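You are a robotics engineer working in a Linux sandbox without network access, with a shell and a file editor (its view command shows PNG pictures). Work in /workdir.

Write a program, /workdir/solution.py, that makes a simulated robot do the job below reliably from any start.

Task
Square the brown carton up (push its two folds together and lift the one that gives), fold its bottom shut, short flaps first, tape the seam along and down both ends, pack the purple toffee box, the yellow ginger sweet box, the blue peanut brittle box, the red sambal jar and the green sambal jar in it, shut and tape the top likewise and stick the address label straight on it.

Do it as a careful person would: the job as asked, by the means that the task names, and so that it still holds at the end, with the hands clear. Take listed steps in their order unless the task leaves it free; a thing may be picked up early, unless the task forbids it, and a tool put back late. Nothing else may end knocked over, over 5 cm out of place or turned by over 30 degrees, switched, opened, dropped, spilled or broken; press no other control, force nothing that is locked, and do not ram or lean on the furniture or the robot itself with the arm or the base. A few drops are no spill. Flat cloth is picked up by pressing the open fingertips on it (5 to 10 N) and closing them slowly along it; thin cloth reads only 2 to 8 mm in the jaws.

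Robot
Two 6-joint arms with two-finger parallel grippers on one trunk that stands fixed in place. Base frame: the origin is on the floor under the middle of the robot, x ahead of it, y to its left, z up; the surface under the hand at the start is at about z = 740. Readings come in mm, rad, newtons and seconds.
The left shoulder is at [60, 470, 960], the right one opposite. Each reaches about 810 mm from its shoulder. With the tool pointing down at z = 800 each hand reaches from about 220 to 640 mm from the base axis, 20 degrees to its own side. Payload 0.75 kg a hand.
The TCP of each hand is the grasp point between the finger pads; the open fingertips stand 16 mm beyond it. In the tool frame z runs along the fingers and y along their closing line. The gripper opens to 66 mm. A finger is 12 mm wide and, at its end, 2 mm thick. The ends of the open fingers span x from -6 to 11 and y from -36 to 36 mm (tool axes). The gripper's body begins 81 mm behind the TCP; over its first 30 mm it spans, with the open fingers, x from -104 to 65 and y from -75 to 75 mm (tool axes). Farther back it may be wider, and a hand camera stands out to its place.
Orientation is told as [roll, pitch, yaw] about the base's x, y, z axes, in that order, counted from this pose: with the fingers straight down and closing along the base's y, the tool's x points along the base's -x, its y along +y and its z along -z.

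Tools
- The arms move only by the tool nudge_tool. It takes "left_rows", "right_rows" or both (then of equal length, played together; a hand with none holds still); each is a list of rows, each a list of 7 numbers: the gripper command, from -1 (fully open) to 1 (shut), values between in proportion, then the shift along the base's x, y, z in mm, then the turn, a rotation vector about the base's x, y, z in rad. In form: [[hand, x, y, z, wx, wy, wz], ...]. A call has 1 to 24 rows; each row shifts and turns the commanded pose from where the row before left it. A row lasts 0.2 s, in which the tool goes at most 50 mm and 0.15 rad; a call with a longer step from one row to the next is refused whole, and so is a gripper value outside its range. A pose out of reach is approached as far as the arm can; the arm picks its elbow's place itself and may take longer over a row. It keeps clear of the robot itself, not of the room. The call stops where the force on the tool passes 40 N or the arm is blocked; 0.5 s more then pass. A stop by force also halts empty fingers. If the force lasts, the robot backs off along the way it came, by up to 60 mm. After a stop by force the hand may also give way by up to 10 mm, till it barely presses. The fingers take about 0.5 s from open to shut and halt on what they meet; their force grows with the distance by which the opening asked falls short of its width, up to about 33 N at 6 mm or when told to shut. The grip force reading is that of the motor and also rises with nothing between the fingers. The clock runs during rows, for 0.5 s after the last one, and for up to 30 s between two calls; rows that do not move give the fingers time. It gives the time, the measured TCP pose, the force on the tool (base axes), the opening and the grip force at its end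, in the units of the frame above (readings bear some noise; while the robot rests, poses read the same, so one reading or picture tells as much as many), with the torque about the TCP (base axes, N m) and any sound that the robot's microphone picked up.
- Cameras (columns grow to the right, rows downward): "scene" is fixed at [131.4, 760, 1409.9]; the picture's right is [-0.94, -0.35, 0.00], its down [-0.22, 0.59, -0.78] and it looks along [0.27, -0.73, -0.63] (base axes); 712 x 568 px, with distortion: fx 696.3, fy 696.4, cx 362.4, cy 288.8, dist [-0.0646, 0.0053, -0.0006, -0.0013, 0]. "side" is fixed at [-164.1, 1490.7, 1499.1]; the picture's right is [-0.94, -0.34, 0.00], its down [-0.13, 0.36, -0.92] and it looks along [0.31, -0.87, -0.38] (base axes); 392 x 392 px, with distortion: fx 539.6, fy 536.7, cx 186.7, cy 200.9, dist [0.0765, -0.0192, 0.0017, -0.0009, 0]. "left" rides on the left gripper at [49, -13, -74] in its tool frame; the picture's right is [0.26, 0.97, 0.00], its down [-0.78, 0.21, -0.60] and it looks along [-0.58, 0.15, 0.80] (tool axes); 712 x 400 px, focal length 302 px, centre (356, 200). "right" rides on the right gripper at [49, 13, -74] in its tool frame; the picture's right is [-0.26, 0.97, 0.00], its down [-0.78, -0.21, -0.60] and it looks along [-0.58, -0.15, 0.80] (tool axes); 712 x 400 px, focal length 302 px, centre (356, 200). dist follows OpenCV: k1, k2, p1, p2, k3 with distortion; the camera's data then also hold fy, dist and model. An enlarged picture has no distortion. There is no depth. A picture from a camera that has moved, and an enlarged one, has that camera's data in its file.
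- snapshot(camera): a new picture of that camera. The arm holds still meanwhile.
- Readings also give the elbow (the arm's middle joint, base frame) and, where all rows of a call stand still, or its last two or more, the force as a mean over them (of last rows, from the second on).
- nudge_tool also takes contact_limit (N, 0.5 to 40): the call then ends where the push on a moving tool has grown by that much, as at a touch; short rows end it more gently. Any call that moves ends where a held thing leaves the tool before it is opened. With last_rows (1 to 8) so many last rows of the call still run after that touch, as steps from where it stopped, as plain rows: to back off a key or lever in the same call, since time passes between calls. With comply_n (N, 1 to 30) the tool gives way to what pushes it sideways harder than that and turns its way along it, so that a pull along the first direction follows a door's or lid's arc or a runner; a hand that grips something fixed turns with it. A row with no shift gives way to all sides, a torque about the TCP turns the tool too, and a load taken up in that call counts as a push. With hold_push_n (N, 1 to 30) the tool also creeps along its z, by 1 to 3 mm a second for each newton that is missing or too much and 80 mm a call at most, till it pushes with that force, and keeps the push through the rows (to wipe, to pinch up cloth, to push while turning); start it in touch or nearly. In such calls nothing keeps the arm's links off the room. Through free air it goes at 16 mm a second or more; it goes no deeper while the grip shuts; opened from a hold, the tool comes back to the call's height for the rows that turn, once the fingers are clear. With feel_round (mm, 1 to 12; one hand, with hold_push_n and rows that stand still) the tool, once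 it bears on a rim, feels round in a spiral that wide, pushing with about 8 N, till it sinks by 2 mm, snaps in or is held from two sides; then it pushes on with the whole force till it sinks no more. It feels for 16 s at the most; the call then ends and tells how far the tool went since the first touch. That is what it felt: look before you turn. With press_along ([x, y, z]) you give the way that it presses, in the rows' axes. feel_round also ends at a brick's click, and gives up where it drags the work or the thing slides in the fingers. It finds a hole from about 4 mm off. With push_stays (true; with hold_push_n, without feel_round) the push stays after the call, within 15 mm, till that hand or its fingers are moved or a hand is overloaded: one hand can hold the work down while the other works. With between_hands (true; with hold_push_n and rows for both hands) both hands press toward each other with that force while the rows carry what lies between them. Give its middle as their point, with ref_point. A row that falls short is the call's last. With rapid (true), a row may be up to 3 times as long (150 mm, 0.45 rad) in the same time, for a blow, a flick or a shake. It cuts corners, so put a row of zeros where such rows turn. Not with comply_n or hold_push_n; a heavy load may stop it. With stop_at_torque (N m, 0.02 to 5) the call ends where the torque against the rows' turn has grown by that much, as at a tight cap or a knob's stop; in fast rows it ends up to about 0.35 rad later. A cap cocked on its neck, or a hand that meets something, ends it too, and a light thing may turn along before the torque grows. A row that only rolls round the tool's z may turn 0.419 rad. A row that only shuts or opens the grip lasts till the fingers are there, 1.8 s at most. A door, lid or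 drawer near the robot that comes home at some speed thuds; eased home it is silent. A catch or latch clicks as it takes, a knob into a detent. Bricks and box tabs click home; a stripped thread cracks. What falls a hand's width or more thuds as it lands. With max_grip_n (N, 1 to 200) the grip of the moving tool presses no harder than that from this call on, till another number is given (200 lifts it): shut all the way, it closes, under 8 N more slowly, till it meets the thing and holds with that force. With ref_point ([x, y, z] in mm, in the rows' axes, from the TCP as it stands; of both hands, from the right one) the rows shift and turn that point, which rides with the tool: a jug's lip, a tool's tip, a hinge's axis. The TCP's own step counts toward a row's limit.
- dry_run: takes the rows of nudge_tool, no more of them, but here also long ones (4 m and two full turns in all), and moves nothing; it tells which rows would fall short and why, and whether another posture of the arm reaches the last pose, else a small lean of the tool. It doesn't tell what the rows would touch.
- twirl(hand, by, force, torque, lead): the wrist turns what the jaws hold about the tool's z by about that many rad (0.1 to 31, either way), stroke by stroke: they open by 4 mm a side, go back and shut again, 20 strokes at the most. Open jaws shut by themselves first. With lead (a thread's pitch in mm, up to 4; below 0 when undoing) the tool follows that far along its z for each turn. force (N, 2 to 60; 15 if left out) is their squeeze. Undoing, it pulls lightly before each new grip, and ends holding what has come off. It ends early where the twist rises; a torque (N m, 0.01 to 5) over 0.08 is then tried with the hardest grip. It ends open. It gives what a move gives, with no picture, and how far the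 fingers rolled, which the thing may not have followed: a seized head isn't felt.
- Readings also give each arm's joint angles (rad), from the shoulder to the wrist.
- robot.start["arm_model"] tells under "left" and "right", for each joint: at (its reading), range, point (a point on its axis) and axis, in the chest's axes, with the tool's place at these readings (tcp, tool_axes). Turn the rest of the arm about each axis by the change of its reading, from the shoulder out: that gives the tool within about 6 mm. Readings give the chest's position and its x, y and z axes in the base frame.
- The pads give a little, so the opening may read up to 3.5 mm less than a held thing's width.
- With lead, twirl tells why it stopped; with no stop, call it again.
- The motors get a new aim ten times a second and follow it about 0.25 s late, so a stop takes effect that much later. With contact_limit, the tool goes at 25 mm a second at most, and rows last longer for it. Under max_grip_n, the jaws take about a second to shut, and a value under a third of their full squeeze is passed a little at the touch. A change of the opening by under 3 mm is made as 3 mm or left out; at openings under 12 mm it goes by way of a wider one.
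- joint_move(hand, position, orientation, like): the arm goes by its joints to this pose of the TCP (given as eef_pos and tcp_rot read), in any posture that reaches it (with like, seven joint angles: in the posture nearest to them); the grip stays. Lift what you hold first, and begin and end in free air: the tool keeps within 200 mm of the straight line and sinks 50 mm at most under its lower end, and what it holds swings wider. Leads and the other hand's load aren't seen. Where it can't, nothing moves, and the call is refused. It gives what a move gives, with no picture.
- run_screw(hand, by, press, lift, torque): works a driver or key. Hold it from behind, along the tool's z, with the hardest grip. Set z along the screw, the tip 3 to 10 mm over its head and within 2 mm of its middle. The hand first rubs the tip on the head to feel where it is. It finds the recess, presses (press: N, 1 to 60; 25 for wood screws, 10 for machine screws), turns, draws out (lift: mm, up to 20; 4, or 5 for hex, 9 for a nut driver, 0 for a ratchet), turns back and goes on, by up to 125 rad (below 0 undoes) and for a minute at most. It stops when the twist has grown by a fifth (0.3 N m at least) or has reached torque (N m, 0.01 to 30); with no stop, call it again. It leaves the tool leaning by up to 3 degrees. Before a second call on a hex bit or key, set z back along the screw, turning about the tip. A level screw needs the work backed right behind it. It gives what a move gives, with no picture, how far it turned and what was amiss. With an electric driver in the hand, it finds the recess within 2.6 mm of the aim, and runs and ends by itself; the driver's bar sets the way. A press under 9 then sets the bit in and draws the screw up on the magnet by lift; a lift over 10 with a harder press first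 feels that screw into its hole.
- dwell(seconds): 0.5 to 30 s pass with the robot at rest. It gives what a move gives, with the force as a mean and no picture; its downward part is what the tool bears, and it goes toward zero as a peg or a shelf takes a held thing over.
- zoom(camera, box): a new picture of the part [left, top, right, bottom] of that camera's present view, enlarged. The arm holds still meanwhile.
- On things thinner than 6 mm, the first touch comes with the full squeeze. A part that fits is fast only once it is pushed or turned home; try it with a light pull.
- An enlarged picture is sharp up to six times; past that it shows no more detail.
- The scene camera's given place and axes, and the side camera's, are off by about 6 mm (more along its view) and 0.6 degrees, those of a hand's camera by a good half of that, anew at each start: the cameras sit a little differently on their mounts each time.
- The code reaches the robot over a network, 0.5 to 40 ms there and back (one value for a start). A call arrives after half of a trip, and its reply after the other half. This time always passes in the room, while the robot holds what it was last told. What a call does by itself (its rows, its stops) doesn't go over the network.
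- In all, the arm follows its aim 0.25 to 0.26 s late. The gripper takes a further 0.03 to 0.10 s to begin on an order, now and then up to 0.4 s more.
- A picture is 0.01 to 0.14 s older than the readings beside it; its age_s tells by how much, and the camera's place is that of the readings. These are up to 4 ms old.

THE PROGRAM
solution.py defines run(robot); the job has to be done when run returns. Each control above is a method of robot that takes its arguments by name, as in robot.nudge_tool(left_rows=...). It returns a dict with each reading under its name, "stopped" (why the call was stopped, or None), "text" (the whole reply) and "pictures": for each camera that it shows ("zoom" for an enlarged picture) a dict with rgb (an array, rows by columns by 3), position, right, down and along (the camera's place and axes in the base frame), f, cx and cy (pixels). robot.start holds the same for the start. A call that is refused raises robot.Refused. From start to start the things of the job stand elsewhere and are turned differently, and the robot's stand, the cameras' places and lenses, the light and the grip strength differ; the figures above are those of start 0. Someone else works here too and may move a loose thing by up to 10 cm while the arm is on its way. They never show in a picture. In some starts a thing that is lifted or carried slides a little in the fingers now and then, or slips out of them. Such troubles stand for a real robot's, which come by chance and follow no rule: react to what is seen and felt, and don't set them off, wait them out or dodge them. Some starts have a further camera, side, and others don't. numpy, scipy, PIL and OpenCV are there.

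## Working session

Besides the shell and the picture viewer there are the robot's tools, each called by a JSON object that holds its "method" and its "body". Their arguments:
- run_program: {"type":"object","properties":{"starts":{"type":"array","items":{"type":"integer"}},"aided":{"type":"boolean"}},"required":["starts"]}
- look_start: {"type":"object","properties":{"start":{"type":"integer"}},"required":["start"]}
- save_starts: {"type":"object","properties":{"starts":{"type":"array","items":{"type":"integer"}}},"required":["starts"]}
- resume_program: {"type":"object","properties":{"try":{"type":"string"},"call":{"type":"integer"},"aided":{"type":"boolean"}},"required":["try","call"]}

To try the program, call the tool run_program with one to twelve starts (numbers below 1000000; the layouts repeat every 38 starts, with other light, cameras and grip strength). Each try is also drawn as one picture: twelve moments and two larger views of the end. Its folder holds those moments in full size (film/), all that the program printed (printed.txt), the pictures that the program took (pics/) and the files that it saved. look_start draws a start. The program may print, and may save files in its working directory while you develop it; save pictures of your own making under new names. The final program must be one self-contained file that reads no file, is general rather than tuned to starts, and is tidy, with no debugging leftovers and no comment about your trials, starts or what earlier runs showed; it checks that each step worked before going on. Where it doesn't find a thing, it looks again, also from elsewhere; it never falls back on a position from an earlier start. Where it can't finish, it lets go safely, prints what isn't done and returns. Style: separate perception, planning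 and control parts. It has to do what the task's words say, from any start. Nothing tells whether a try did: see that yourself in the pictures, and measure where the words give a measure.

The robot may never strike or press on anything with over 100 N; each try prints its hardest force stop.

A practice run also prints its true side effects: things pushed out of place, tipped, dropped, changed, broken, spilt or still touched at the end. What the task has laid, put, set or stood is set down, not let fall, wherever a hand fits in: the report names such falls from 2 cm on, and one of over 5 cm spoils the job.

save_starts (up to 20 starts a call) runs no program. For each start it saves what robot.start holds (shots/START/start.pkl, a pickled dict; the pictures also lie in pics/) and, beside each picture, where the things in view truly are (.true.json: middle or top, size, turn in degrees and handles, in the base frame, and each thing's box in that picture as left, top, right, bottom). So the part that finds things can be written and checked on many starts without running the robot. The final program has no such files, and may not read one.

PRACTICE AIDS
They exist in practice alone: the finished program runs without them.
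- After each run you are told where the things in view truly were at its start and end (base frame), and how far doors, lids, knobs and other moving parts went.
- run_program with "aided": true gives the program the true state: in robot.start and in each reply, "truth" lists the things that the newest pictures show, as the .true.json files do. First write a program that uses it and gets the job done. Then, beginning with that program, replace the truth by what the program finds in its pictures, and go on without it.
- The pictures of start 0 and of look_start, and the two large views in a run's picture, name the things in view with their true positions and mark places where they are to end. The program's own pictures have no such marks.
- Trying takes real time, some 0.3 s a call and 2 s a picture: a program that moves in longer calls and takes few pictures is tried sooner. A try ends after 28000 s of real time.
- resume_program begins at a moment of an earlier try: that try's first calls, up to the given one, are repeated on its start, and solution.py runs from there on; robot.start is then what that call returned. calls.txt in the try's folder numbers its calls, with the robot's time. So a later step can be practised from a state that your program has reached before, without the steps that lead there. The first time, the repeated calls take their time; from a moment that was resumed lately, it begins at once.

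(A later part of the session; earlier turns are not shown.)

```bash
cd /workdir; cat src/50_job*; cat src/90_steps*
```

```text
# ======================================================================================================
# The job
# ======================================================================================================

SURVEY = {
    "left": [(0.43, 0.65, 1.09, 0.42, 1.88, -0.8), (0.24, 0.58, 1.38, 0.85, 1.26, -1.88),
             (0.37, -0.12, 2.52, 1.39, 0.67, -2.5), (0.28, 0.44, 1.28, -0.42, 1.88, -1.8),
             (-0.39, 0.96, 0.56, 0.21, 1.84, -1.31), (-0.2, 0.06, 1.66, -0.09, 1.92, -0.56),
             (0.52, 0.78, 0.75, 0.38, 1.66, 1.66), (0.43, 0.77, 0.84, 0.93, 1.58, 1.64),
             (0.0, -0.9, 2.45, 0.07, 0.91, 2.57), (-0.07, -0.55, 2.46, 0.75, 0.51, 2.19),
             (0.39, -0.23, 2.13, 0.57, 0.56, 2.75), (0.06, 0.39, 1.3, 0.02, 1.09, 2.82)],
    "right": [(0.2, 0.13, 1.73, 0.06, 1.49, 0.39), (0.12, -0.08, 1.97, 0.56, 1.02, 0.96),
              (0.03, -0.85, 2.76, 0.71, 0.55, 2.04), (0.48, 0.68, 1.35, 1.06, 1.67, 1.21),
              (-0.44, 0.03, 1.95, 0.97, 1.19, 0.71), (-1.15, -0.11, 2.55, 0.98, 1.14, 1.01),
              (0.3, 0.31, 1.86, 0.87, 1.42, -0.21), (0.38, 0.65, 0.92, 0.62, 1.62, -0.51),
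              (0.37, 0.7, 0.9, 0.41, 1.63, -0.8), (0.27, 0.93, 0.77, 0.59, 1.83, -2.13),
              (0.32, 0.39, 1.35, -0.65, 1.81, -1.86), (-0.46, 0.28, 2.0, 1.13, 0.97, -1.9)]}
UNSEEN = [Block((760, 55, 800), (300, 480, 200)), Block((800, 55, 900), (260, 480, 240)),
          Block((500, 0, 770), (700, 1500, 100))]
WATCH = {"left": (0.05, -0.05, 1.61, 0.36, 1.64, -1.68), "right": (0.0, -0.21, 1.78, 0.27, 1.62, -1.53)}
BLANK_PLACE, BLANK_YAW = vec(395, 15, TABLE), -np.pi / 2
WORK_ZONES = [Block((390, 0, TABLE), (400, 560, 400)), Block((395, 280, TABLE), (150, 130, 400))]
PACK_PLACE, PACK_YAW = vec(370, 70, TABLE), 0.0
GOODS_GRIP, CARRYING_PACE = 14, 25
CREASE_ANGLE = 148


class Job:
    def __init__(self, robot):
        self.rig = Rig(robot)
        self.eyes = Eyes(self.rig)
        self.left, self.right = self.rig.arms
        self.place = Workplace()
        self.work = self.gun_home = self.gun_hand = self.label_hand = None

    def watch(self, *arms):
        """Takes the arms aside, with their cameras on the work."""
        for arm in arms or self.rig.arms:
            if joint_distance(arm.q, vec(*WATCH[arm.side])) > 0.1:
                arm.open_to(66)
                self.rig.go(arm, WATCH[arm.side], self.place.obstacles())

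    def sweep(self, order):
        """Pictures from the postures of the survey."""
        views = []
        for k in order:
            self.rig.swing({arm: [vec(*SURVEY[arm.side][k])] for arm in self.rig.arms})
            self.rig.wait(0.5)
            views += [self.eyes.look(side) for side in SIDES + ("scene",) * (k % 4 == 2)]
        return views

    def survey(self):
        """Looks over the table, calibrates the arms and finds everything."""
        place, order = self.place, range(len(SURVEY["left"]))
        for arm in self.rig.arms:
            arm.open_to(66)
            self.rig.go(arm, SURVEY[arm.side][0], [TABLE_BLOCK] + STAND + UNSEEN)
        views = self.sweep(order)
        points = self.eyes.calibrate(views)
        place.low, place.high = find_table(views)
        missing = place.find(views, place.things)
        if missing:
            missing = place.find(self.sweep(reversed(order)), missing)
        if missing:
            raise Trouble("not found: " + ", ".join(thing.name for thing in missing))
        place.note_clutter(points, views)
        self.see_label()
        self.work = choose_work_place(place)
        DEV.say('work', self.work, place.low, place.high)

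    def look_down(self, arm, point):
        """Pictures of a point from the arm's camera close above it, and from the fixed one."""
        arm.open_to(66)
        obstacles = self.place.obstacles()
        self.rig.go(arm, best_way(arm, viewing_ways(arm, point), obstacles, wanted=30)[2], obstacles)
        self.rig.wait(0.5)
        return [self.eyes.look(arm.side), self.eyes.look("scene")]

    def see_label(self):
        label = self.place.label
        for _ in range(3):
            before = label.place
            if not label.locate(self.look_down(self.right, label.place + Z * label.size[2])):
                self.find_again(label, self.right)
            DEV.say('label', label.place, label.yaw / DEG, label.found)
            if norm(label.place - before) < 25:
                return

    def find_again(self, thing, arm):
        """Looks for a thing that is not where it was, from higher up and then all over the table."""
        self.watch(arm)
        views = self.eyes.look_all()
        if thing.locate(views):
            return
        for q in SURVEY[arm.side]:
            if arm_clearance(arm, vec(*q), self.place.obstacles()) > 30:
                self.rig.go(arm, q, self.place.obstacles())
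                views.append(self.eyes.look(arm.side))
        thing.level = TABLE
        if self.place.find(views, [thing]):
            raise Trouble("the " + thing.name + " was lost")

    def inspect(self, thing):
        """Looks closely, with the nearer hand, at how a piece of goods has come to rest."""
        arm = min(self.rig.arms, key=lambda arm: norm(thing.place - arm.shoulder) + 40 * arm.sign)
        carton = self.place.carton
        self.watch(self.rig.other(arm))
        for _ in range(3):
            before, thing.level = thing.place, self.place.level_at(thing.place)
            if thing.level != FLOOR and thing.examine(self.look_down(arm, thing.place + Z * 30)):
                if norm(flat(thing.place - before)) < 20:
                    break
            elif carton and carton.holds(thing, self.look_down(arm, carton.centre + Z * 60)[0]):
                thing.place = at_height(carton.centre, FLOOR)
                break
            else:
                thing.level = TABLE
                thing.tumble()
                self.find_again(thing, arm)
        DEV.pk('seen', thing)

    def after_slip(self, thing, arm):
        """Takes the empty hand up and finds what has slipped out of it."""
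        thing.place, thing.level = at_height(arm.where, TABLE), TABLE
        thing.tumble()
        arm.open_to(66)
        self.rig.line({arm: shifted(arm.now, Z * 60)})
        self.rig.wait(3)
        DEV.pk('slip', thing)
        self.inspect(thing)

    def pick(self, thing, arm, ways):
        """Lifts a piece of goods by one of `ways(thing)`; returns its pose in the tool's frame, or None if it wasn't there."""
        rig = self.rig
        arm.open_to(66)
        (_, at), _, q = best_way(arm, ways(thing), self.place.around(thing))
        rig.go(arm, q, self.place.obstacles(), 20)
        rig.settle(arm, within=4, tries=1)
        before, yaw = thing.place, thing.yaw
        if not thing.locate([self.eyes.look(arm.side)]):
            self.find_again(thing, arm)
            return self.inspect(thing)
        if norm(thing.place - before) > 15 or abs(thing.yaw - yaw) > 12 * DEG:
            return None
        at = min((poses[1] for _, poses, _ in ways(thing)), key=lambda pose: norm(pose[1] - at[1]))
        rig.line({arm: shifted(at, Z * 45)})
        rig.settle(arm, within=2.5, tries=2)
        rig.line({arm: at}, 15)
        if arm.miss[2] > -9:
            rig.settle(arm, within=3, tries=1)
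            rig.set_fingers({arm: 0}, GOODS_GRIP)
        if not thing.fits(arm.width):
            rig.set_fingers({arm: 66})
            rig.line({arm: shifted(at, Z * 84)})
            return self.inspect(thing)
        p, axes = arm.now
        yaw = thing.yaw + wrap(np.arctan2(-axes[0, 1], axes[1, 1]) - thing.yaw, np.pi)
        origin, own = axes.T @ (thing.place - p) * (1, 0, 1), axes.T @ rot_z(yaw)
        spread = np.linspace(-1, 1, 3)[:, None] * (thing.size[0] - thing.size[1]) / 2 * own[:, 0]
        arm.hold(np.c_[origin + own[:, 2] * thing.size[2] / 2 + spread, [thing.size[1] * 0.6] * 3])
        rig.line({arm: shifted(at, Z * 84)}, 20)
        return origin, own

    def set_down(self, thing, arm, held, places, level=TABLE):
        """Carries what the hand holds to the first of the places (cost, point, yaw) that suits."""
        rig, (origin, axes) = self.rig, held
        turns = np.arange(8) * np.pi / 4 if thing.round else (0,) if thing.lies else (0, np.pi)
        ways = [(cost, [shifted(pose, Z * 84), pose], (point, yaw)) for cost, point, yaw in places for turn in turns
                for pose in [placed(at_height(point, level), rot_z(yaw + turn) @ axes.T, origin)]]
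        (_, at), (point, yaw), q = best_way(arm, ways, self.place.around(thing), tolerance=0.02)
        rig.go(arm, q, self.place.obstacles(thing), 8, CARRYING_PACE)
        rig.line({arm: shifted(at, Z * 20)})
        rig.line({arm: at}, 10)
        rig.settle(arm, within=3, tries=1)
        arm.unload()
        rig.set_fingers({arm: 66})
        thing.place, thing.yaw, thing.level = at_height(point, level), yaw, level
        rig.line({arm: shifted(at, Z * 84)}, 35)

    def draw_nearer(self, thing):
        """Draws a thing that no hand can get round over the table, with the fingertips on its top."""
        rig = self.rig
        arm = min(rig.arms, key=lambda arm: norm(thing.place - arm.shoulder) + 25 * arm.sign)
        self.inspect(thing)
        self.watch(rig.other(arm))
        (_, on, nearer), _, q = best_way(arm, drawing_ways(arm, thing), self.place.around(thing), 0)
        arm.open_to(0)
        rig.go(arm, q, self.place.obstacles(), 15)
        rig.line({arm: shifted(on, Z * 10)})
        rig.settle(arm, within=3, tries=2)
        rig.follow({arm: [on]}, 10, learn=False)
        rig.press({arm: (-Z, 5)}, 2)
        for share in (0.3, 0.65, 1.0):
            rig.follow({arm: [blend(on, nearer, share)]}, 6, {arm: (-Z, 5)})
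        rig.line({arm: shifted(nearer, Z * 70)}, 15)
        thing.place = thing.place + nearer[0] - on[0]
        self.inspect(thing)

    def set_aside(self, thing):
        """Does the next move toward parking a piece of goods upright within the left hand's reach.

        What only the right hand reaches, it first lays on the flat carton.
        """
        place, left = self.place, self.left
        turning = [(left, raising_ways)] * thing.lies + [(left, laying_ways)] * thing.inverted
        choices = turning + [(left, grasp_ways)] + [(self.right, grasp_ways)] * (place.carton is None)
        for arm, ways in choices:
            if can_reach(arm, ways(thing), place.around(thing)):
                break
        else:
            return self.draw_nearer(thing)
        self.watch(self.rig.other(arm))
        try:
            held = self.pick(thing, arm, ways)
            if held and ways is not grasp_ways:
                held = quarter_turned(thing, held)
                (thing.stand if thing.lies else thing.tumble)()
            if held and arm is left:
                self.set_down(thing, arm, held, parking_places(thing, place, arm, WORK_ZONES))
                if ways is not grasp_ways:
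                    self.inspect(thing)
            elif held:
                places = [(0, vec(place.blank.place[0], 10, TABLE), yaw * DEG) for yaw in (135, -45)]
                self.set_down(thing, arm, held, places, TABLE + 13)
        except Slip:
            self.after_slip(thing, arm)

    def clear_room(self):
        """Sets aside what lies where the carton is worked on."""
        goods = self.place.goods
        for _ in range(24):
            todo = [thing for thing in goods if in_the_way(thing, WORK_ZONES) < -2 or thing.level > TABLE or thing.lies or thing.inverted]
            if not todo:
                return self.clear_gun()
            self.set_aside(max(todo, key=lambda t: (t.level, min(in_the_way(t, [o.block()]) for o in goods if o is not t) > 25, t.place[1])))
        raise Trouble("the goods could not be set aside")

    def clear_gun(self):
        """Shifts the tape gun if it lies where the flat carton or the hand at its right fold will be."""
        for _ in range(4):
            shift = way_out_for_gun(self.place)
            if norm(shift) < 15:
                return
            self.shift_gun(shift)
        raise Trouble("the tape gun could not be moved out of the way")

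    def place_blank(self):
        """Brings the flat carton to where it can be squared up."""
        blank = self.place.blank
        for _ in range(5):
            self.watch()
            if not blank.locate(self.eyes.look_all()):
                self.find_again(blank, self.right)
            yaw = BLANK_YAW + wrap(blank.yaw - BLANK_YAW, np.pi)
            if norm(blank.place - BLANK_PLACE) < 20 and abs(yaw - BLANK_YAW) < 5 * DEG:
                return
            with contextlib.suppress(Touch):
                self.drag_blank([(blank.place + (BLANK_PLACE - blank.place) * t, yaw + (BLANK_YAW - yaw) * t ** 2)
                                 for t in np.linspace(0, 1, 7)])
            self.rig.line({arm: shifted(arm.aim, Z * 80) for arm in self.rig.arms})
        raise Trouble("the flat carton could not be put in place")

    def drag_blank(self, track):
        """Drags the flat carton along a track with the fingertips of both hands."""
        rig, paths = self.rig, {}
        for arm in rig.arms:
            (_, *paths[arm]), _, q = best_way(arm, dragging_ways(arm, track), STAND, 0, 20, bend=0.5)
            arm.open_to(0)
            rig.go(arm, q, self.place.obstacles(), 20)
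        rig.line({arm: shifted(paths[arm][0], Z * 8) for arm in rig.arms})
        push = {arm: (-Z, 10) for arm in rig.arms}
        rig.follow({arm: paths[arm][:1] for arm in rig.arms})
        rig.press(push)
        for part in (slice(1, 3), slice(3, 5), slice(5, 7), slice(6, 7)):
            rig.follow({arm: paths[arm][part] for arm in rig.arms}, 15, push)
        self.place.blank.place, self.place.blank.yaw = track[-1]

    def tape(self):
        """Tapes the seam that is up, and goes over it again while some of it is seen to be bare."""
        bare = [-1, 0, 1]
        for attempt in range(3):
            if attempt:
                self.anchor()
            self.use_gun(bare)
            bare = self.see_tape()
            if not bare:
                return
        raise Trouble("the tape does not cover the seam and both ends")

    def tape_top(self):
        """Tapes the top, and takes the tape gun back to its own place if it had to be shifted."""
        self.tape()
        with contextlib.suppress(Trouble):
            self.draw_gun_to(*self.gun_home)

    def give_up(self):
        """Puts what the hands hold back where they took it, and takes them clear."""
        rig = self.rig
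        for arm in rig.arms:
            with contextlib.suppress(Trouble):
                rig.regain(arm)
                if arm.source:
                    rig.line({arm: shifted(arm.aim, Z * 60)}, 15)
                    way = [(0, [shifted(arm.source, Z * 70), arm.source], None)]
                    rig.go(arm, best_way(arm, way)[2], self.place.obstacles(), 10, CARRYING_PACE)
                    rig.line({arm: arm.source}, 10)
                    arm.unload()
                    rig.set_fingers({arm: 66})
                rig.line({arm: shifted(arm.aim, Z * 70 - arm.aim[1][:, 2] * 30)}, 15)
        if self.work is not None:
            self.watch()


STEPS = [(Job.survey, "find the things"),
         (Job.clear_room, "clear the place of work"),
         (Job.square_up, "square the carton up"),
         (Job.stand_up, "stand it bottom up"),
         (Job.shut_bottom, "fold the bottom shut"),
         (Job.tape, "tape the bottom"),
         (Job.turn_over, "turn the carton over"),
         (Job.pack, "pack the goods"),
         (Job.bring_back, "bring the carton within reach of both hands"),
         (Job.shut_top, "fold the top shut"),
         (Job.tape_top, "tape the top"),
         (Job.label, "stick the label on")]


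def run(robot):
    job = Job(robot)
    for k, (step, _) in enumerate(STEPS):
        try:
            step(job)
        except Exception as trouble:
            print("Stopped:", trouble)
            print("Not done:", "; ".join(words for _, words in STEPS[k:]))
            with contextlib.suppress(Trouble, robot.Refused):
                job.give_up()
            return
    print("The carton is packed, taped and labelled.")
```

```bash
cd /workdir; cat src/40_control*; sed -n 1,259p src/30_planning*
```

```text
# ======================================================================================================
# Control
# ======================================================================================================

STIFFNESS = vec(80, 260, 215, 55, 100, 22) * 1000
TORQUE_NOISE = vec(400, 600, 800, 200, 700, 50)
FRICTION = vec(0.23, 0.6, 0.47, 0.16, 0.13, 0.28) * DEG
SAG = vec(0, 0.69, 0.69, 0.67, 0.4, 0) * DEG
OVERTRAVEL = vec(0, 0, 0.13, 0, 0, 0)


class Arm(Kinematics):
    """An arm with its readings and with what it has been told. `point` is the spot of the tool that is steered."""

    def __init__(self, side):
        super().__init__(side)
        self.side, self.point = side, TIP
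        self.q = self.sent = self.goal = self.last = None
        self.bias, self.sense = np.zeros(6), np.zeros(6)
        self.depth = self.effort = 0.0
        self.grip = -1.0
        self.width = self.squeeze = 0.0
        self.force, self.torque = np.zeros(3), np.zeros(3)
        self.load, self.weight, self.held_width, self.source = np.zeros((0, 4)), 0.0, 0.0, None

    def read(self, reply):
        self.q = np.delete(np.array(reply[self.side + "_joint angles"], float), 2)
        self.width, self.squeeze = reply[self.side + "_grip_width"], reply[self.side + "_finger_force"]
        self.force, self.torque = vec(*reply[self.side + "_contact_force"]), vec(*reply[self.side + "_wrist_torque"]) * 1000

    def forget_aim(self):
        self.sent, self.goal, self.last = self.q.copy(), self.q.copy(), self.q.copy()
        self.bias, self.depth, self.effort = np.zeros(6), 0.0, 0.0

    def hold(self, load, weight=0.0, point=TIP):
        """Notes what the fingers hold, as balls in the tool's frame, and where they took it."""
        self.load, self.weight, self.point = load, weight, point
        self.held_width, self.source = self.held_width or self.width, self.source or self.aim

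    def unload(self):
        self.load, self.weight, self.point, self.held_width, self.source = np.zeros((0, 4)), 0.0, TIP, 0.0, None

    def open_to(self, gap):
        self.grip = float(np.clip(1 - gap / 33, -1, 1))

    @property
    def now(self):
        return self.pose(self.q)

    @property
    def aim(self):
        return self.pose(self.goal)

    @property
    def where(self):
        p, axes = self.now
        return p + axes @ self.point

    @property
    def miss(self):
        """From where the steered point is to where it should be."""
        p, axes = self.aim
        return p + axes @ self.point - self.where

    def levers(self, q, local):
        """How a point of the tool moves with each joint."""
        p, tool, elbow, wrist, axes = self.chain(q)
        return np.cross(axes, p + tool @ local - [self.shoulder, self.shoulder, elbow, wrist, wrist, wrist])

    def load_torques(self, q):
        return self.levers(q, self.load[0, :3])[:, 2] * self.weight if self.weight else 0.0

    def command(self, q, force=np.zeros(3)):
        """The angles to ask for so that the soft joints come to q, against their friction and a force to exert."""
        self.sense = np.clip(self.sense + (q + self.bias - self.last) / (0.25 * DEG), -1, 1)
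        self.last = q + self.bias
        weights = np.r_[self.levers(q, -Z * WRIST)[:3, 2] / FOREARM, self.levers(q, 0 * Z)[3:, 2] / WRIST]
        torques = self.levers(q, self.point) @ force + self.load_torques(q)
        return np.clip(self.last + SAG * weights + self.sense * FRICTION + torques / STIFFNESS, JOINT_LOW - OVERTRAVEL, JOINT_HIGH)

    @property
    def felt(self):
        """The force on the steered point. With a long load it is best told from the joints that have least friction."""
        if not self.weight:
            return self.force
        torques = self.levers(self.q, 0 * Z) @ self.force + np.array(self.chain(self.q)[4]) @ self.torque + self.load_torques(self.q)
        levers = self.levers(self.q, self.point) / TORQUE_NOISE[:, None]
        return np.linalg.solve(levers.T @ levers + np.eye(3) / 16, levers.T @ (torques / TORQUE_NOISE))

    def correct(self, push=None):
        """Learns from the last move. Along a push the aim follows the tool, and the force is corrected instead."""
        goal, miss = self.goal, self.miss
        if push is not None:
            along, newtons = push
            self.depth = float(np.clip(-miss @ along, -40, 40))
            self.effort = float(np.clip(self.effort + 0.5 * (newtons + self.felt @ along), -8, 6))
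            aside = miss + along * self.depth
            goal = self.nearest(goal, shifted(self.aim, along * self.depth - aside / max(1, norm(aside) / 3)), self.point)
        elif self.force @ unit(miss + 1e-9) < -22:
            return
        self.bias = np.clip(self.bias + 0.7 * (goal - self.q), -0.1, 0.1)


class Rig:
    """Both arms. The joints are soft, so every call ends with a correction for the next one."""

    def __init__(self, robot):
        self.robot = robot
        self.left, self.right = self.arms = [Arm(side) for side in SIDES]
        self.heard = ""
        self.take(robot.start)
        self.regain(*self.arms)

    def other(self, arm):
        return self.right if arm is self.left else self.left

    def take(self, reply):
        for arm in self.arms:
            arm.read(reply)
        self.heard += "".join(line for line in reply["text"].split("\n") if line.startswith("heard"))

    def wait(self, seconds):
        self.take(self.robot.dwell(seconds=seconds))

    def send(self, arm, q):
        """Sets an arm's commanded pose outright; rows only tell by how much it changes."""
        p, axes = arm.read_pose(q)
        angles = Rotation.from_matrix(axes * (-1, 1, -1)).as_euler("xyz")
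        with contextlib.suppress(self.robot.Refused):
            for _ in range(2):
                reply = self.robot.joint_move(hand=arm.side, position=p.tolist(), orientation=angles.tolist(), like=np.insert(q, 2, 0).tolist())
                self.take(reply)
                arm.sent = q
                if not reply["stopped"]:
                    return

    def regain(self, *arms):
        """Tells the arms to be where they are."""
        for arm in arms:
            arm.forget_aim()
            self.send(arm, arm.command(arm.q))

    def play(self, ways, pace, tries=3, **options):
        """Takes the arms through their joint waypoints together, at `pace` mm a row at most."""
        steps = {arm: [arm.sent] for arm in ways}
        for goals in zip(*ways.values()):
            count = max(self._row_count(arm, steps[arm][-1], q, pace) for arm, q in zip(ways, goals))
            for arm, q in zip(ways, goals):
                steps[arm] += list(np.linspace(steps[arm][-1], q, count + 1)[1:])
        for first in range(0, len(next(iter(steps.values()))) - 1, 24):
            rows = {}
            for arm in ways:
                poses = [arm.read_pose(q) for q in steps[arm][first:first + 25]]
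                rows[arm.side + "_rows"] = [[arm.grip, *map(float, b[0] - a[0]), *map(float, rotvec(b[1] @ a[1].T))]
                                            for a, b in zip(poses, poses[1:])]
                arm.sent = steps[arm][first:first + 25][-1]
            reply = self.robot.nudge_tool(**rows, **options)
            self.take(reply)
            stopped = reply["stopped"] or ""
            slip = re.search(r"row (\d+) .(\w+) hand.: the held thing left", stopped)
            short = re.search(r"row (\d+): [^;]*; short by (?!0\.)", reply["text"])
            empty = [arm for arm in ways if arm.width < 0.4 * arm.held_width - 0.5 or slip and slip[2] == arm.side and len(arm.load)]
            if not stopped and not short and not empty:
                continue
            aims = {arm: (arm.goal, arm.bias) for arm in ways}
            self.regain(*ways)
            for arm in self.arms if stopped else ():
                if arm not in ways:
                    self.send(arm, arm.sent)
            if empty:
                empty[0].unload()
                raise Slip("the " + empty[0].side + " hand has lost what it held")
            if stopped and not slip or not tries:
                raise Touch("an arm could not go on: " + (stopped or "it is at the end of its reach"))
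            for arm in ways:
                arm.goal, arm.bias = aims[arm]
            inset = 0.03 * (4 - tries) * (not slip)
            rest = {arm: np.clip(steps[arm][first + int((slip or short)[1]):], JOINT_LOW - OVERTRAVEL + inset, JOINT_HIGH - inset)
                    for arm in ways}
            return self.play(rest, pace, tries - 1, **options)

    @staticmethod
    def _row_count(arm, a, b, pace):
        poses = [arm.read_pose(q) for q in np.linspace(a, b, 9)]
        need = max(max(norm(n[0] - p[0]) / pace, norm(rotvec(n[1] @ p[1].T)) / min(0.14, pace / 200))
                   for p, n in zip(poses, poses[1:]))
        return max(1, int(np.ceil(8 * need)), int(np.ceil(np.abs(a - b).max() / 0.2)))

    def swing(self, ways, pace=46):
        """Moves through free air by joint waypoints."""
        for arm, way in ways.items():
            arm.bias, arm.depth, arm.effort, arm.goal = arm.bias * (0, 0.4, 0.4, 0, 0, 0), 0.0, 0.0, way[-1]
        self.play({arm: [arm.command(q) for q in way] for arm, way in ways.items()}, pace)
        for arm in ways:
            if norm(arm.miss) > 25:
                DEV.say('stale', arm.side, arm.miss)
                self.send(arm, arm.sent)
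            arm.correct()

    def follow(self, paths, pace=25, push=None, brace=None, learn=True, **options):
        """Moves the tools through poses.

        `push` maps an arm to a direction and the force to keep along it, `brace` to a force that it will have to exert.
        """
        push, brace, ways = push or {}, brace or {}, {arm: [] for arm in paths}
        for arm, poses in paths.items():
            along, newtons = push.get(arm, (np.zeros(3), 0.0))
            if arm not in push:
                arm.depth = arm.effort = 0.0
            for pose in poses:
                arm.goal = arm.nearest(arm.goal, pose, arm.point)
                deeper = arm.nearest(arm.goal, shifted(pose, along * arm.depth), arm.point)
                ways[arm].append(arm.command(deeper, along * (newtons + arm.effort) + brace.get(arm, 0)))
        self.play(ways, pace, **options)
        for arm in paths if learn else ():
            arm.correct(push.get(arm))

    def line(self, goals, pace=25, push=None, brace=None, **options):
        """Moves the tools straight to their poses."""
        count = max(max(norm(pose[0] - arm.aim[0]) / 40, norm(rotvec(pose[1] @ arm.aim[1].T)) / 0.25)
                    for arm, pose in goals.items())
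        shares = np.linspace(0, 1, int(count) + 2)[1:]
        self.follow({arm: [blend(arm.aim, pose, t) for t in shares] for arm, pose in goals.items()}, pace, push, brace, **options)

    def feel(self, arm, pose, newtons):
        """Moves a tool straight to a pose unless it meets something; tells whether it got there."""
        try:
            self.line({arm: pose}, contact_limit=newtons)
        except Touch:
            return False
        return True

    def settle(self, *arms, within=2.0, tries=4):
        """Corrects until the tools are where they should be."""
        for _ in range(tries):
            off = [arm for arm in arms if norm(arm.miss) > within or np.abs(arm.goal - arm.q).max() > within / 60]
            if not off:
                return
            self.follow({arm: [arm.aim] for arm in off})

    def press(self, push, tries=4):
        """Pushes the tools on from where they should be until they bear on something."""
        for _ in range(tries):
            before = {arm: arm.depth for arm in push}
            self.follow({arm: [arm.aim] for arm in push}, push=push)
            if all(abs(arm.depth - before[arm]) < 1.5 for arm in push):
                return

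    @staticmethod
    def ease(*arms):
        """Ends the arms' pushes: their aims stay where the pushes have taken the tools."""
        for arm in arms:
            arm.goal = arm.nearest(arm.goal, shifted(arm.aim, -arm.miss), arm.point)
            arm.depth = arm.effort = 0.0

    def set_fingers(self, gaps, newtons=200):
        """Opens or shuts fingers while the tools stand still."""
        for arm, gap in gaps.items():
            arm.open_to(gap)
        self.play({arm: [arm.sent] * (2 if newtons == 200 else 5) for arm in gaps}, 25, max_grip_n=newtons)
        if 0 in gaps.values():
            self.wait(0.5)

    def go(self, arm, q, obstacles, wanted=35.0, pace=46):
        """Takes an arm round the obstacles and the other arm to these joint angles."""
        other = self.other(arm)
        self.swing({arm: plan_route(arm, np.asarray(q, float), obstacles, arm_balls(other, other.q), wanted)}, pace)


class Eyes:
    """The cameras, with what is known of their errors."""

    def __init__(self, rig):
        self.rig, self.errors, self.gains = rig, {}, {}

    def look(self, source):
        arm = dict(zip(SIDES, self.rig.arms)).get(source)
        view = View(self.rig.robot.snapshot(camera=source)["pictures"][source], source, arm, self.gains.get(source, 1.0))
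        if self.errors:
            view.place, view.axes = view.corrected(self.errors[source], arm)
        return view

    def look_all(self):
        return [self.look(source) for source in ("scene",) + SIDES]

    def calibrate(self, views):
        """Learns the errors of cameras and joints from the views and corrects these; returns points seen in them."""
        arms = dict(zip(SIDES, self.rig.arms))
        self.gains = {source: white_balance([v for v in views if v.source == source]) for source in ("scene",) + SIDES}
        for view in views:
            view.colours = sort_colours(view.rgb * self.gains[view.source])
        calibration = Calibration(views, arms)
        if calibration.agree.sum() < 200:
            raise Trouble("the pictures have too little in common to calibrate the arms")
        self.errors = calibration.errors
        for view in views:
            view.place, view.axes = view.corrected(self.errors[view.source], arms.get(view.source))
        for side, arm in arms.items():
            arm.zero = self.errors[side][6:]
        return calibration.points


# ======================================================================================================
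# Planning
# ======================================================================================================

class Block:
    """An upright box that the arms keep clear of."""

    def __init__(self, centre, size, yaw=0.0):
        self.centre, self.half, self.axes = np.asarray(centre, float), np.asarray(size, float) / 2, rot_z(yaw)

    def distance(self, points):
        beyond = np.abs((points - self.centre) @ self.axes) - self.half
        return np.linalg.norm(np.maximum(beyond, 0), axis=1) + np.minimum(beyond.max(axis=1), 0)


class Cloud:
    """Points seen on something that the arms keep clear of."""

    def __init__(self, points):
        self.tree = cKDTree(points)

    def distance(self, points):
        return self.tree.query(points)[0] - 15

    def without(self, blocks):
        """What is left when the points at these blocks are taken away, if anything."""
        points = self.tree.data[np.min([block.distance(self.tree.data) for block in blocks], axis=0) > 15]
        return Cloud(points) if len(points) else None


TABLE_BLOCK = Block((600, 0, TABLE - 200), (1000, 3000, 400))
STAND = [Block((0, 0, 700), (352, 1200, 272)), Block((-160, 0, 1100), (200, 240, 700)),
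         Block((60, 470, 865), (204, 120, 100)), Block((60, -470, 865), (204, 120, 100))]


def hand_balls(gap):
    """Balls (x, y, z, radius in the tool frame) that cover a hand whose fingers are `gap` apart."""
    finger = [(2.5, 2, 11, 6), (2.5, 5, -2, 10), (2.5, 9, -20, 13), (2.5, 14, -40, 17), (2.5, 19, -64, 21)]
    body = [(0, 56, -96, 22), (0, -56, -96, 22), (0, 22, -98, 25), (0, -22, -98, 25), (30, 0, -100, 22),
            (55, 9, -85, 17), (55, -9, -85, 17), (-50, 0, -118, 26), (-86, 0, -117, 28), (0, 0, -140, 42),
            (0, 0, -190, 46)]
    return np.array([(x, s * (y + gap / 2), z, r) for x, y, z, r in finger for s in (1, -1)] + body, float)


def hand_clearance(pose, gap, obstacles):
    balls = hand_balls(gap)
    points = pose[0] + balls[:, :3] @ pose[1].T
    return min(float((o.distance(points) - balls[:, 3]).min()) for o in obstacles)


def arm_balls(arm, q):
    """Centres and radii of balls that cover an arm and its load."""
    p, tool, elbow, wrist, _ = arm.chain(q + arm.zero)
    hand = np.vstack([hand_balls(arm.width), arm.load])
    links = [wrist + (elbow - wrist) * t for t in (0.2, 0.4, 0.6, 0.8, 1)] + [(elbow + arm.shoulder) / 2]
    return np.vstack([p + hand[:, :3] @ tool.T, links]), np.r_[hand[:, 3], 42, 42, 44, 46, 55, 50]


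def arm_clearance(arm, q, obstacles, other=None):
    """How far the arm stays from the obstacles, and from the balls of the other arm."""
    points, radii = arm_balls(arm, q)
    least = min(float((o.distance(points) - radii).min()) for o in obstacles)
    if other is not None:
        apart = np.linalg.norm(points[:, None] - other[0][None], axis=2) - radii[:, None] - other[1][None]
        least = min(least, float(apart.min()) - 10)
    return least


def joint_distance(a, b):
    return float(np.abs((a - b) * (1, 1, 0.8, 0.4, 0.5, 0.25)).max())


def plan_route(arm, goal, obstacles, other, wanted=35.0):
    """Joint waypoints that take the arm to `goal` through free air."""
    rng = np.random.default_rng(0)
    ends = [arm_clearance(arm, q, obstacles, other) for q in (arm.q, goal)]

    def free(a, b):
        for t in np.linspace(0, 1, int(joint_distance(a, b) / 0.05) + 2):
            q = a + (b - a) * t
            allowed = min(wanted, *(c - 4 + 60 * joint_distance(q, e) for c, e in zip(ends, (arm.q, goal))))
            if arm_clearance(arm, q, obstacles, other) < allowed:
                return False
        return True

    def raised(q, by):
        return arm.nearest(q, shifted(arm.pose(q), by))

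    if free(arm.q, goal):
        return [goal]
    for height in (60, 130, 200, 280):
        first, last = raised(arm.q, Z * height), raised(goal, Z * height)
        for way in ([first, goal], [last, goal], [first, last, goal]):
            if all(free(a, b) for a, b in zip([arm.q] + way, way)):
                return way
    for attempt in range(150):
        first, last = (raised(q, rng.normal(0, 50, 3) + Z * 90) for q in (arm.q, goal))
        middle = np.clip((first + last) / 2 + rng.normal(0, 0.2 + attempt / 250, 6), JOINT_LOW, JOINT_HIGH)
        way = [first, middle, last, goal]
        if all(free(a, b) for a, b in zip([arm.q] + way, way)):
            return way
    raise Trouble("no free way for an arm")


def posture_for(arm, poses, tolerance=0.12, bend=0.3):
    """Joint angles at the first of the poses from which the arm can pass through them all, and their cost.

    The wrist should stay bent by `bend`: when it is straight, forces are read badly.
    """
    best = (None, np.inf)
    reach = poses[0][0] - poses[0][1][:, 2] * WRIST - arm.shoulder
    within = shifted(poses[0], -unit(reach) * max(0.0, norm(reach) - 590))
    for seed in arm.solutions(within):
        q, first, cost = np.clip(seed, JOINT_LOW, JOINT_HIGH), None, 0.3 * (seed[4] < 0)
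        worst = 0.0
        for pose in poses:
            q = arm.nearest(q, pose)
            first = q if first is None else first
            got = arm.pose(q)
            miss = max(norm(rotvec(got[1] @ pose[1].T)), norm(got[0] + got[1] @ TIP - pose[0] - pose[1] @ TIP) / 30)
            worst = max(worst, np.inf if miss > tolerance else 5 * miss + max(0, 0.25 - joint_margin(q))
                        + 2 * max(0, bend - abs(q[4])))
        if cost + worst < best[1]:
            best = (first, cost + worst)
    return best


def best_way(arm, ways, obstacles=(), gap=66.0, wanted=12.0, tolerance=0.12, bend=0.3):
    """Of several (cost, poses, anything), the one that suits the arm best: its poses, the rest and its first angles."""
    rated = []
    for cost, poses, extra in ways:
        clear = min(hand_clearance(pose, gap, obstacles) for pose in poses) if obstacles else wanted
        if clear > -6:
            rated.append((cost + max(0.0, wanted - clear) / 8, poses, extra))
    best = (np.inf, None)
    for cost, poses, extra in sorted(rated, key=lambda way: way[0]):
        if cost >= best[0]:
            break
        q, strain = posture_for(arm, poses, tolerance, bend)
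        if q is not None:
            total = cost + strain + 0.1 * joint_distance(q, arm.q) + 0.2 * max(0.0, abs(q[3]) - 1.2)
            if total < best[0] and arm_clearance(arm, q, STAND) > -3:
                best = (total, (poses, extra, q))
    if best[1] is None:
        raise Trouble("no way for the hand to get there")
    return best[1]


def leaning(yaw, lean):
    """Tool axes with x toward the yaw, and the fingers leaning from straight down toward it."""
    return frame(mix(-Z, heading(yaw), lean), x=heading(yaw))


def viewing_ways(arm, point):
    """Poses, as (cost, [pose], None), from which the arm's camera looks down on a point between the open fingers."""
    outward = unit(flat(point - arm.shoulder))
    for lean, turn, distance in itertools.product((0, 20, 35, 50, 65), range(0, 360, 45), (130, 190, 250)):
        pose = placed(point, frame(mix(-Z, outward, lean * DEG), x=rot_z(turn * DEG) @ outward), vec(-25, 0, distance))
        yield 3 + 3 * unit(pose[1] @ (-74, 0, distance + 74))[2] + (distance - 130) / 60, [pose], None


def end_viewing_ways(arm, carton, end):
    """Poses from which the arm's camera sees an end wall of the shut carton and half of its top."""
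    outward, wall = unit(flat(carton.centre - arm.shoulder)), carton.axes[:, 0] * end
    for lean, turn, away in itertools.product((0, 15, 30), (0, 20, -20), (50, 35)):
        axes = frame(mix(-Z, outward, lean * DEG), x=rot_z(turn * DEG) @ wall)
        yield lean / 40 + abs(turn) / 50 + (50 - away) / 40, [(carton.at(end * (END + away), 0, TOP + 45), axes)], None


LEANS = [(lean * DEG, abs(lean) / 80) for lean in (0, -15, 15, -30, 30, -42, 42)]


def grasp_ways(thing, leans=LEANS):
    """Ways down onto a piece of goods, as (cost, [above, at], None). `leans` lists (lean, cost)."""
    grip = thing.place + Z * (44 if thing.round else 24)
    for yaw in np.arange(0, 2 * np.pi, np.pi / 8) if thing.round else (thing.yaw, thing.yaw + np.pi):
        for lean, cost in leans:
            above = at_height(grip, thing.level + 108) + heading(yaw) * max(0.0, -lean - 0.25) * 80
            yield cost, [(point, leaning(yaw, lean)) for point in (above, grip)], None


def raising_ways(jar):
    """Ways onto a lying jar from the side of its lid, so that a quarter turn of the hand stands it up."""
    leans = [(lean * DEG, cost) for lean, cost in ((-50, 0), (40, 0.1), (-44, 0.2), (33, 0.3))]
    return [way for way in grasp_ways(jar, leans) if way[1][1][1][:, 2] @ heading(jar.yaw) < 0]


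def laying_ways(jar):
    """Ways onto a jar that is on its lid, so that a quarter turn of the hand lays it down."""
    return grasp_ways(jar, [(44 * DEG, 0), (36 * DEG, 0.2)])


def quarter_turned(jar, held):
    """The jar's pose in the tool's frame as it will count once it has been stood up or laid down."""
    if jar.lies:
        return chained(held, (vec(-30, 0, 25.5), rot_y(np.pi / 2)))
    up = held[1][:, 2]
    onward = unit(Z - up * up[2])
    return held[0] + up * 30 + onward * 25.5, frame(-onward, x=-up)


def can_raise(arm, jar, point, yaw, obstacles):
    """Tells whether the arm could stand the jar up if it lay at the point."""
    moved = copy.copy(jar)
    moved.place, moved.yaw, moved.level = point, yaw, TABLE
    return can_reach(arm, raising_ways(moved), obstacles)


def can_reach(arm, ways, obstacles):
    try:
        best_way(arm, ways, obstacles, tolerance=0.04)
    except Trouble:
        return False
    return True


def drawing_ways(arm, thing):
    """Ways, as (cost, [above, on, nearer], None), of the shut fingers that draw a thing toward the shoulder by its top."""
    inward, along = unit(flat(arm.shoulder - thing.place)), heading(thing.yaw)
    top = thing.place + Z * thing.size[2] + along * (along @ inward) * (thing.size[0] - thing.size[1]) * 0.3
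    for lean in (35, 45, 55, 62):
        axes = leaning(np.arctan2(-inward[1], -inward[0]), lean * DEG)
        yield lean / 100, [placed(top + shift, axes, TIP) for shift in (Z * 60, 0, inward * 55)], None


def dragging_ways(arm, track):
    """Ways, as (cost, [above, ...], None), of a fingertip on its half of the flat carton along a track of (place, yaw)."""
    for lean, inward, ahead in itertools.product((-10, 5, 20, 30, 40, 50), (0, 35), (0, 30, 45)):
        spots = [centre + rot_z(yaw) @ vec((135 - inward) * arm.sign, ahead, 12) for centre, yaw in track]
        axes = leaning(np.arctan2(*(arm.shoulder - spots[3])[1::-1]), -lean * DEG)
        yield abs(lean - 20) / 60 + (inward + ahead) / 100, [placed(p, axes, TIP) for p in [spots[0] + Z * 85] + spots], None


def in_the_way(thing, zones):
    outline = np.array([(x, y, 0) for x in (-0.5, 0, 0.5) for y in (-0.5, 0, 0.5)]) * thing.size * (0.85 if thing.round else 1)
    return min(zone.distance(thing.place + outline @ rot_z(thing.yaw).T).min() for zone in zones)


def parking_places(thing, place, arm, zones):
    """The best free places (cost, point, yaw) for a piece of goods outside the zones."""
    others = [other.block() for other in place.goods if other is not thing] + [place.clutter] * (place.clutter is not None)
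    yaws, places = np.array((210, 270, 90)) * DEG if thing.lies else (0, np.pi / 2), []
    for x, y in itertools.product(np.arange(place.low[0], 640, 15), np.arange(250, place.high[1], 15)):
        point = vec(x, y, TABLE)
        radius = norm(flat(point - arm.shoulder))
        for yaw in yaws if 230 < radius < 560 else ():
            body, jaws = (point + Z * 20 + np.array([(a, b, 0) for a in (-1, 0, 1) for b in (-1, 0, 1)]) * half @ rot_z(yaw).T
                          for half in (thing.size / 2, vec(15, 52, 0)))
            room = min((body[:, :2] - place.low).min() - 12, (place.high - body[:, :2]).min() - 12,
                       *(zone.distance(body).min() for zone in zones),
                       *(other.distance(np.vstack([body, jaws])).min() - 8 for other in others))
            if room > 0:
                crowding = sum(max(0, 32 - other.distance(body).min()) for other in others)
                places.append((max(0, 12 - room) / 12 + crowding / 12 + max(0, radius - 480) / 100
                               + norm(point - thing.place) / 600 - min(room, 40) / 400, point, yaw))
    places, obstacles = sorted(places, key=lambda entry: entry[0]), place.around(thing)
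    return list(itertools.islice((entry for entry in places if not thing.lies or can_raise(arm, thing, *entry[1:], obstacles)), 25))
```

```bash
cd /workdir; cat src/54_flaps*; cat src/60_pack*
```

```text
    def stand_up(self):
        """Stands the carton on its top flaps at the place where it is shut."""
        for _ in range(4):
            self.carry_by_flap()
            self.watch()
            carton = self.see_carton([self.place.carton.settled(lying) for lying in (False, True)], corner=True)
            if carton.axes[2, 2] > 0.9 and norm(flat(carton.centre - self.work)) < 25 and abs(wrap(carton.yaw - WORK_YAW)) < 10 * DEG:
                return
        raise Trouble("the carton could not be stood up")

    def carry_by_flap(self):
        rig, left, carton = self.rig, self.left, self.place.carton
        grasp, path = flap_carrying(carton, self.work)
        left.open_to(50)
        before = shifted(grasp, -grasp[1][:, 2] * 60)
        rig.go(left, best_way(left, [(0, [before, grasp], None)])[2], self.place.obstacles(), 15)
        rig.settle(left, within=4, tries=2)
        rig.line({left: grasp})
        rig.settle(left, within=2.5, tries=2)
        rig.set_fingers({left: 0})
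        DEV.say('flap', left.width)
        if 1 < left.width < 6:
            left.hold(np.array([(*TIP, 10)]))
            with contextlib.suppress(Slip, Touch):
                rig.follow({left: path[:8]})
                rig.follow({left: path[8:]})
                rig.settle(left, within=4, tries=2)
                rig.line({left: shifted(path[-1], -Z * 15)}, 8)
            left.unload()
            carton.centre, carton.axes = chained(left.aim, chained(inverse(grasp), carton.pose))
        rig.set_fingers({left: 50})
        rig.line({left: shifted(left.aim, Z * 15 - left.aim[1][:, 2] * 50)})

    def take_flaps(self, *hands):
        """Lowers the open fingers over the edges of standing flaps."""
        rig, above = self.rig, {}
        for hand in hands:
            hand.arm.open_to(hand.gap)
            above[hand.arm] = hand.pose(hand.degrees, 108)
            rig.go(hand.arm, best_way(hand.arm, [(0, [above[hand.arm]], None)])[2], self.place.obstacles(), 10)
        rig.settle(*above, within=3.5, tries=2)
        rig.line({hand.arm: hand.pose(hand.degrees) for hand in hands})
        DEV.fl('take')

    def bend_flaps(self, hands, stages):
        """Folds flaps through the stages, given in degrees."""
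        for degrees in stages:
            paths = {hand.arm: [hand.pose(t) for t in np.linspace(hand.degrees, degrees, 4)[1:]] for hand in hands}
            self.rig.follow(paths, 12, brace={hand.arm: hand.resistance(degrees) for hand in hands})
            for hand in hands:
                hand.degrees, hand.carton.upper[hand.k] = degrees, max(0, degrees) * DEG
            DEV.fl(degrees)

    def crease(self, hand):
        """Bends a short flap so far beyond shut that it will stay down."""
        self.bend_flaps([hand], (115, 135, CREASE_ANGLE, CREASE_ANGLE))
        self.rig.wait(8)

    def leave_flaps(self, *hands):
        self.rig.follow({hand.arm: [hand.pose(t) for t in np.linspace(hand.degrees, 78, 4)[1:]] + [shifted(hand.pose(78), Z * 75)]
                         for hand in hands})
        for hand in hands:
            hand.carton.upper[hand.k] = 86 * DEG

    def fold_short_flaps(self, offset, slant, flip):
        """Folds both short flaps and creases the far one; the arguments tell how the left hand stands."""
        carton = self.place.carton
        carton.upper[:], carton.corner = 0, np.pi / 2
        stances = np.array([(0, 14, 12), (60, 25, 15), (95, 27, 18), (148, -2, 18)])
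        near = FlapHand(self.left, carton, 0, 32, offset, stances * (1, 1, slant), flip)
        far = FlapHand(self.right, carton, 1, 32, 9, stances * (1, 1, -1), -1)
        self.take_flaps(near, far)
        self.bend_flaps([near, far], (20, 45, 70, 88))
        self.crease(far)
        return near, far

    def front_flap(self, offset):
        return FlapHand(self.right, self.place.carton, 2, 36, offset, ((0, 0, 24), (40, 12, 28), (90, 30, 30)), -1)

    def back_flap(self):
        return FlapHand(self.left, self.place.carton, 3, 38, -60, ((0, 0, -28), (40, 12, -28), (90, 26, -28)))

    def pin_down(self, front, newtons):
        """The hand on the shut front flap draws its inner finger out of the other flap's way, by steps that its joints can give."""
        for front.gap in (29, 22, 15, 8):
            self.right.open_to(front.gap)
            self.rig.follow({self.right: [front.pose(90)]}, 6, brace={self.right: -Z * 9}, learn=False)
        for _ in range(3):
            self.rig.follow({self.right: [front.pose(90)]}, push={self.right: (-Z, newtons)})
            DEV.fl('pin')

    def shut_beside(self, back, front):
        """Brings the back flap down beside the finger on the front one, which makes room if the flap's edge meets it."""
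        rig, left, right = self.rig, self.left, self.right
        for radius in (50, 40):
            rig.follow({left: [back.pose(t) for t in np.linspace(back.degrees, 88, 4)[1:]]}, 12, brace={left: back.resistance(88)}, learn=False)
            back.degrees = 88
            DEV.fl('beside')
            if left.miss[2] > -8:
                break
            rig.follow({right: [front.pose(90, radius)]}, 6, brace={right: -Z * 10}, learn=False)
            front.carton.upper[back.k] = 85 * DEG
            back.carton = front.carton = self.see_carton()
        self.bend_flaps([back], (89, 90))

    def straddle(self, back):
        """Leaves the left hand holding both long flaps down, astride the seam."""
        rig, left, right, carton = self.rig, self.left, self.right, self.place.carton
        rig.follow({left: [back.pose(90, lean=0)]}, 6, brace={left: -Z * 10})
        DEV.fl('both')
        rig.follow({right: [shifted(right.aim, Z * 30), shifted(right.aim, Z * 90 + carton.axes @ (50, -50, 0))], left: [left.aim] * 2},
                   12, brace={left: -Z * 17})
        carton.upper[:] = np.pi / 2
        DEV.fl('end')

    def shut_back_flap(self, back, front):
        self.bend_flaps([back], back.beyond(15, 35, 55, 70))
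        self.shut_beside(back, front)
        self.straddle(back)

    def take_back_flap(self, **options):
        self.see_carton(**options)
        back = self.back_flap()
        self.take_flaps(back)
        return back

    def holds_seam(self):
        """Tells whether the left hand is seen and felt to bear on the seam."""
        carton = self.place.carton.fitted(self.eyes.look_all())
        _, across, up = (self.left.where - carton.centre) @ carton.axes
        DEV.say('seam held', carton.score, across, up, self.left.force[2])
        return carton.score > 0 and abs(across) < 20 and up < TOP + 16 and self.left.force[2] > 4

    def make_sure_shut(self, newtons):
        """If the carton has slid away from under the hand, it is put back in place and the long flaps are folded again."""
        for attempt in range(3):
            if self.holds_seam():
                return
            if attempt == 2:
                raise Trouble("the long flaps do not stay shut")
            self.rig.line({arm: shifted(arm.now, Z * 100) for arm in self.rig.arms}, 15)
            self.watch()
            ajar = self.place.carton.changed(upper=vec(0, 0, -40, -55) * DEG)
            self.see_carton([ajar.changed(turn=turn * DEG) for turn in (0, 30, -30)], flaps=LONG, reach=30)
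            self.slide_carton(self.work, WORK_YAW, newtons)
            self.see_carton(flaps=LONG)
            front = self.front_flap(-25)
            self.take_flaps(front)
            self.bend_flaps([front], front.beyond(35, 55, 72, 88, 90))
            self.pin_down(front, newtons)
            self.shut_back_flap(self.take_back_flap(flaps=[3]), front)

    def shut_bottom(self):
        """Both short flaps are creased to stay down. The long ones are pushed against each other while they are steep."""
        near, far = self.fold_short_flaps(-9, 1, -1)
        self.bend_flaps([far], (95,))
        self.crease(near)
        self.leave_flaps(near, far)
        self.see_carton()
        front, back = self.front_flap(-25), self.back_flap()
        front.radii = (0, 32), (66, 59)
        self.take_flaps(back, front)
        self.bend_flaps([front, back], (15, 32, 47))
        self.bend_flaps([front], (68, 88, 90))
        self.pin_down(front, 11)
        back.carton.upper[back.k] = 35 * DEG
        back.catch_up(self.see_carton())
        DEV.say('catch', back.degrees)
        self.shut_back_flap(back, front)
        self.make_sure_shut(11)

    def shut_top(self):
        """The goods leave no room to crease the near flap, so it is held until a long flap lies on it.

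        The finger slides down that flap as it pushes, which keeps the carton from sliding away.
        """
        rig, left = self.rig, self.left
        near, far = self.fold_short_flaps(22, 0.4, 1)
        self.leave_flaps(far)
        self.bend_flaps([near], (96,))
        front = self.front_flap(0)
        front.radii = (-5, 35, 55, 90), (71, 58, 58, 66)
        self.take_flaps(front)
        self.bend_flaps([front], (15, 35, 55, 72, 88, 90))
        self.pin_down(front, 16)
        rig.follow({left: [near.pose(92), shifted(near.pose(90), Z * 30), shifted(near.pose(90), Z * 100)]})
        near.carton.upper[0] = np.pi / 2
        self.shut_back_flap(self.take_back_flap(), front)
        self.make_sure_shut(15)

    def pack(self):
        """Puts the goods into the carton, so that its far end stays free for the flap there."""
        for colour, slot in SLOTS.items():
            thing = self.place.piece[colour]
            for _ in range(10):
                if self.place.level_at(thing.place) > TABLE:
                    break
                try:
                    self.pack_one(thing, slot)
                except Slip:
                    self.after_slip(thing, self.left)
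            else:
                raise Trouble("the " + thing.name + " could not be packed")
            self.place.goods.remove(thing)

    def pack_one(self, thing, slot):
        rig, left, place = self.rig, self.left, self.place
        ways = functools.partial(grasp_ways, leans=[(slot.lean + more * DEG, abs(more) / 10) for more in (0, -3, 4)])
        if thing.lies or thing.inverted or not can_reach(left, ways(thing), place.around(thing)):
            return self.set_aside(thing)
        held = self.pick(thing, left, ways)
        if not held:
            return
        level = FLOOR + (place.piece[slot.on].size[2] if slot.on else 0)
        rig.go(left, best_way(left, [(0, slot.way(place.carton, thing, held, level), None)])[2], place.obstacles(thing), 15, CARRYING_PACE)
        for aside in (0, 7, -7, 13, -13):
            above, entry, low, *rest = slot.way(place.carton, thing, held, level, aside)
            rig.line({left: entry})
            rig.settle(left, within=3, tries=2)
            if rig.feel(left, low, 14):
                break
        else:
            raise Trouble("the hand could not get into the carton")
        rig.settle(left, within=3, tries=1)
        DEV.pk('low', thing)
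        rig.follow({left: rest}, 8, learn=False)
        DEV.pk('at', thing)
        left.unload()
        rig.set_fingers({left: thing.size[1] + 12})
        out = shifted(rest[-1], -rest[-1][1][:, 2] * 22)
        rig.follow({left: [out, shifted(low, Z * 25), entry, above]}, 25, learn=False)
        thing.place, thing.yaw, thing.level = at_height(rest[-1][0], level), place.carton.yaw, level
        if not place.carton.holds(thing, self.eyes.look("left")):
            self.inspect(thing)
```

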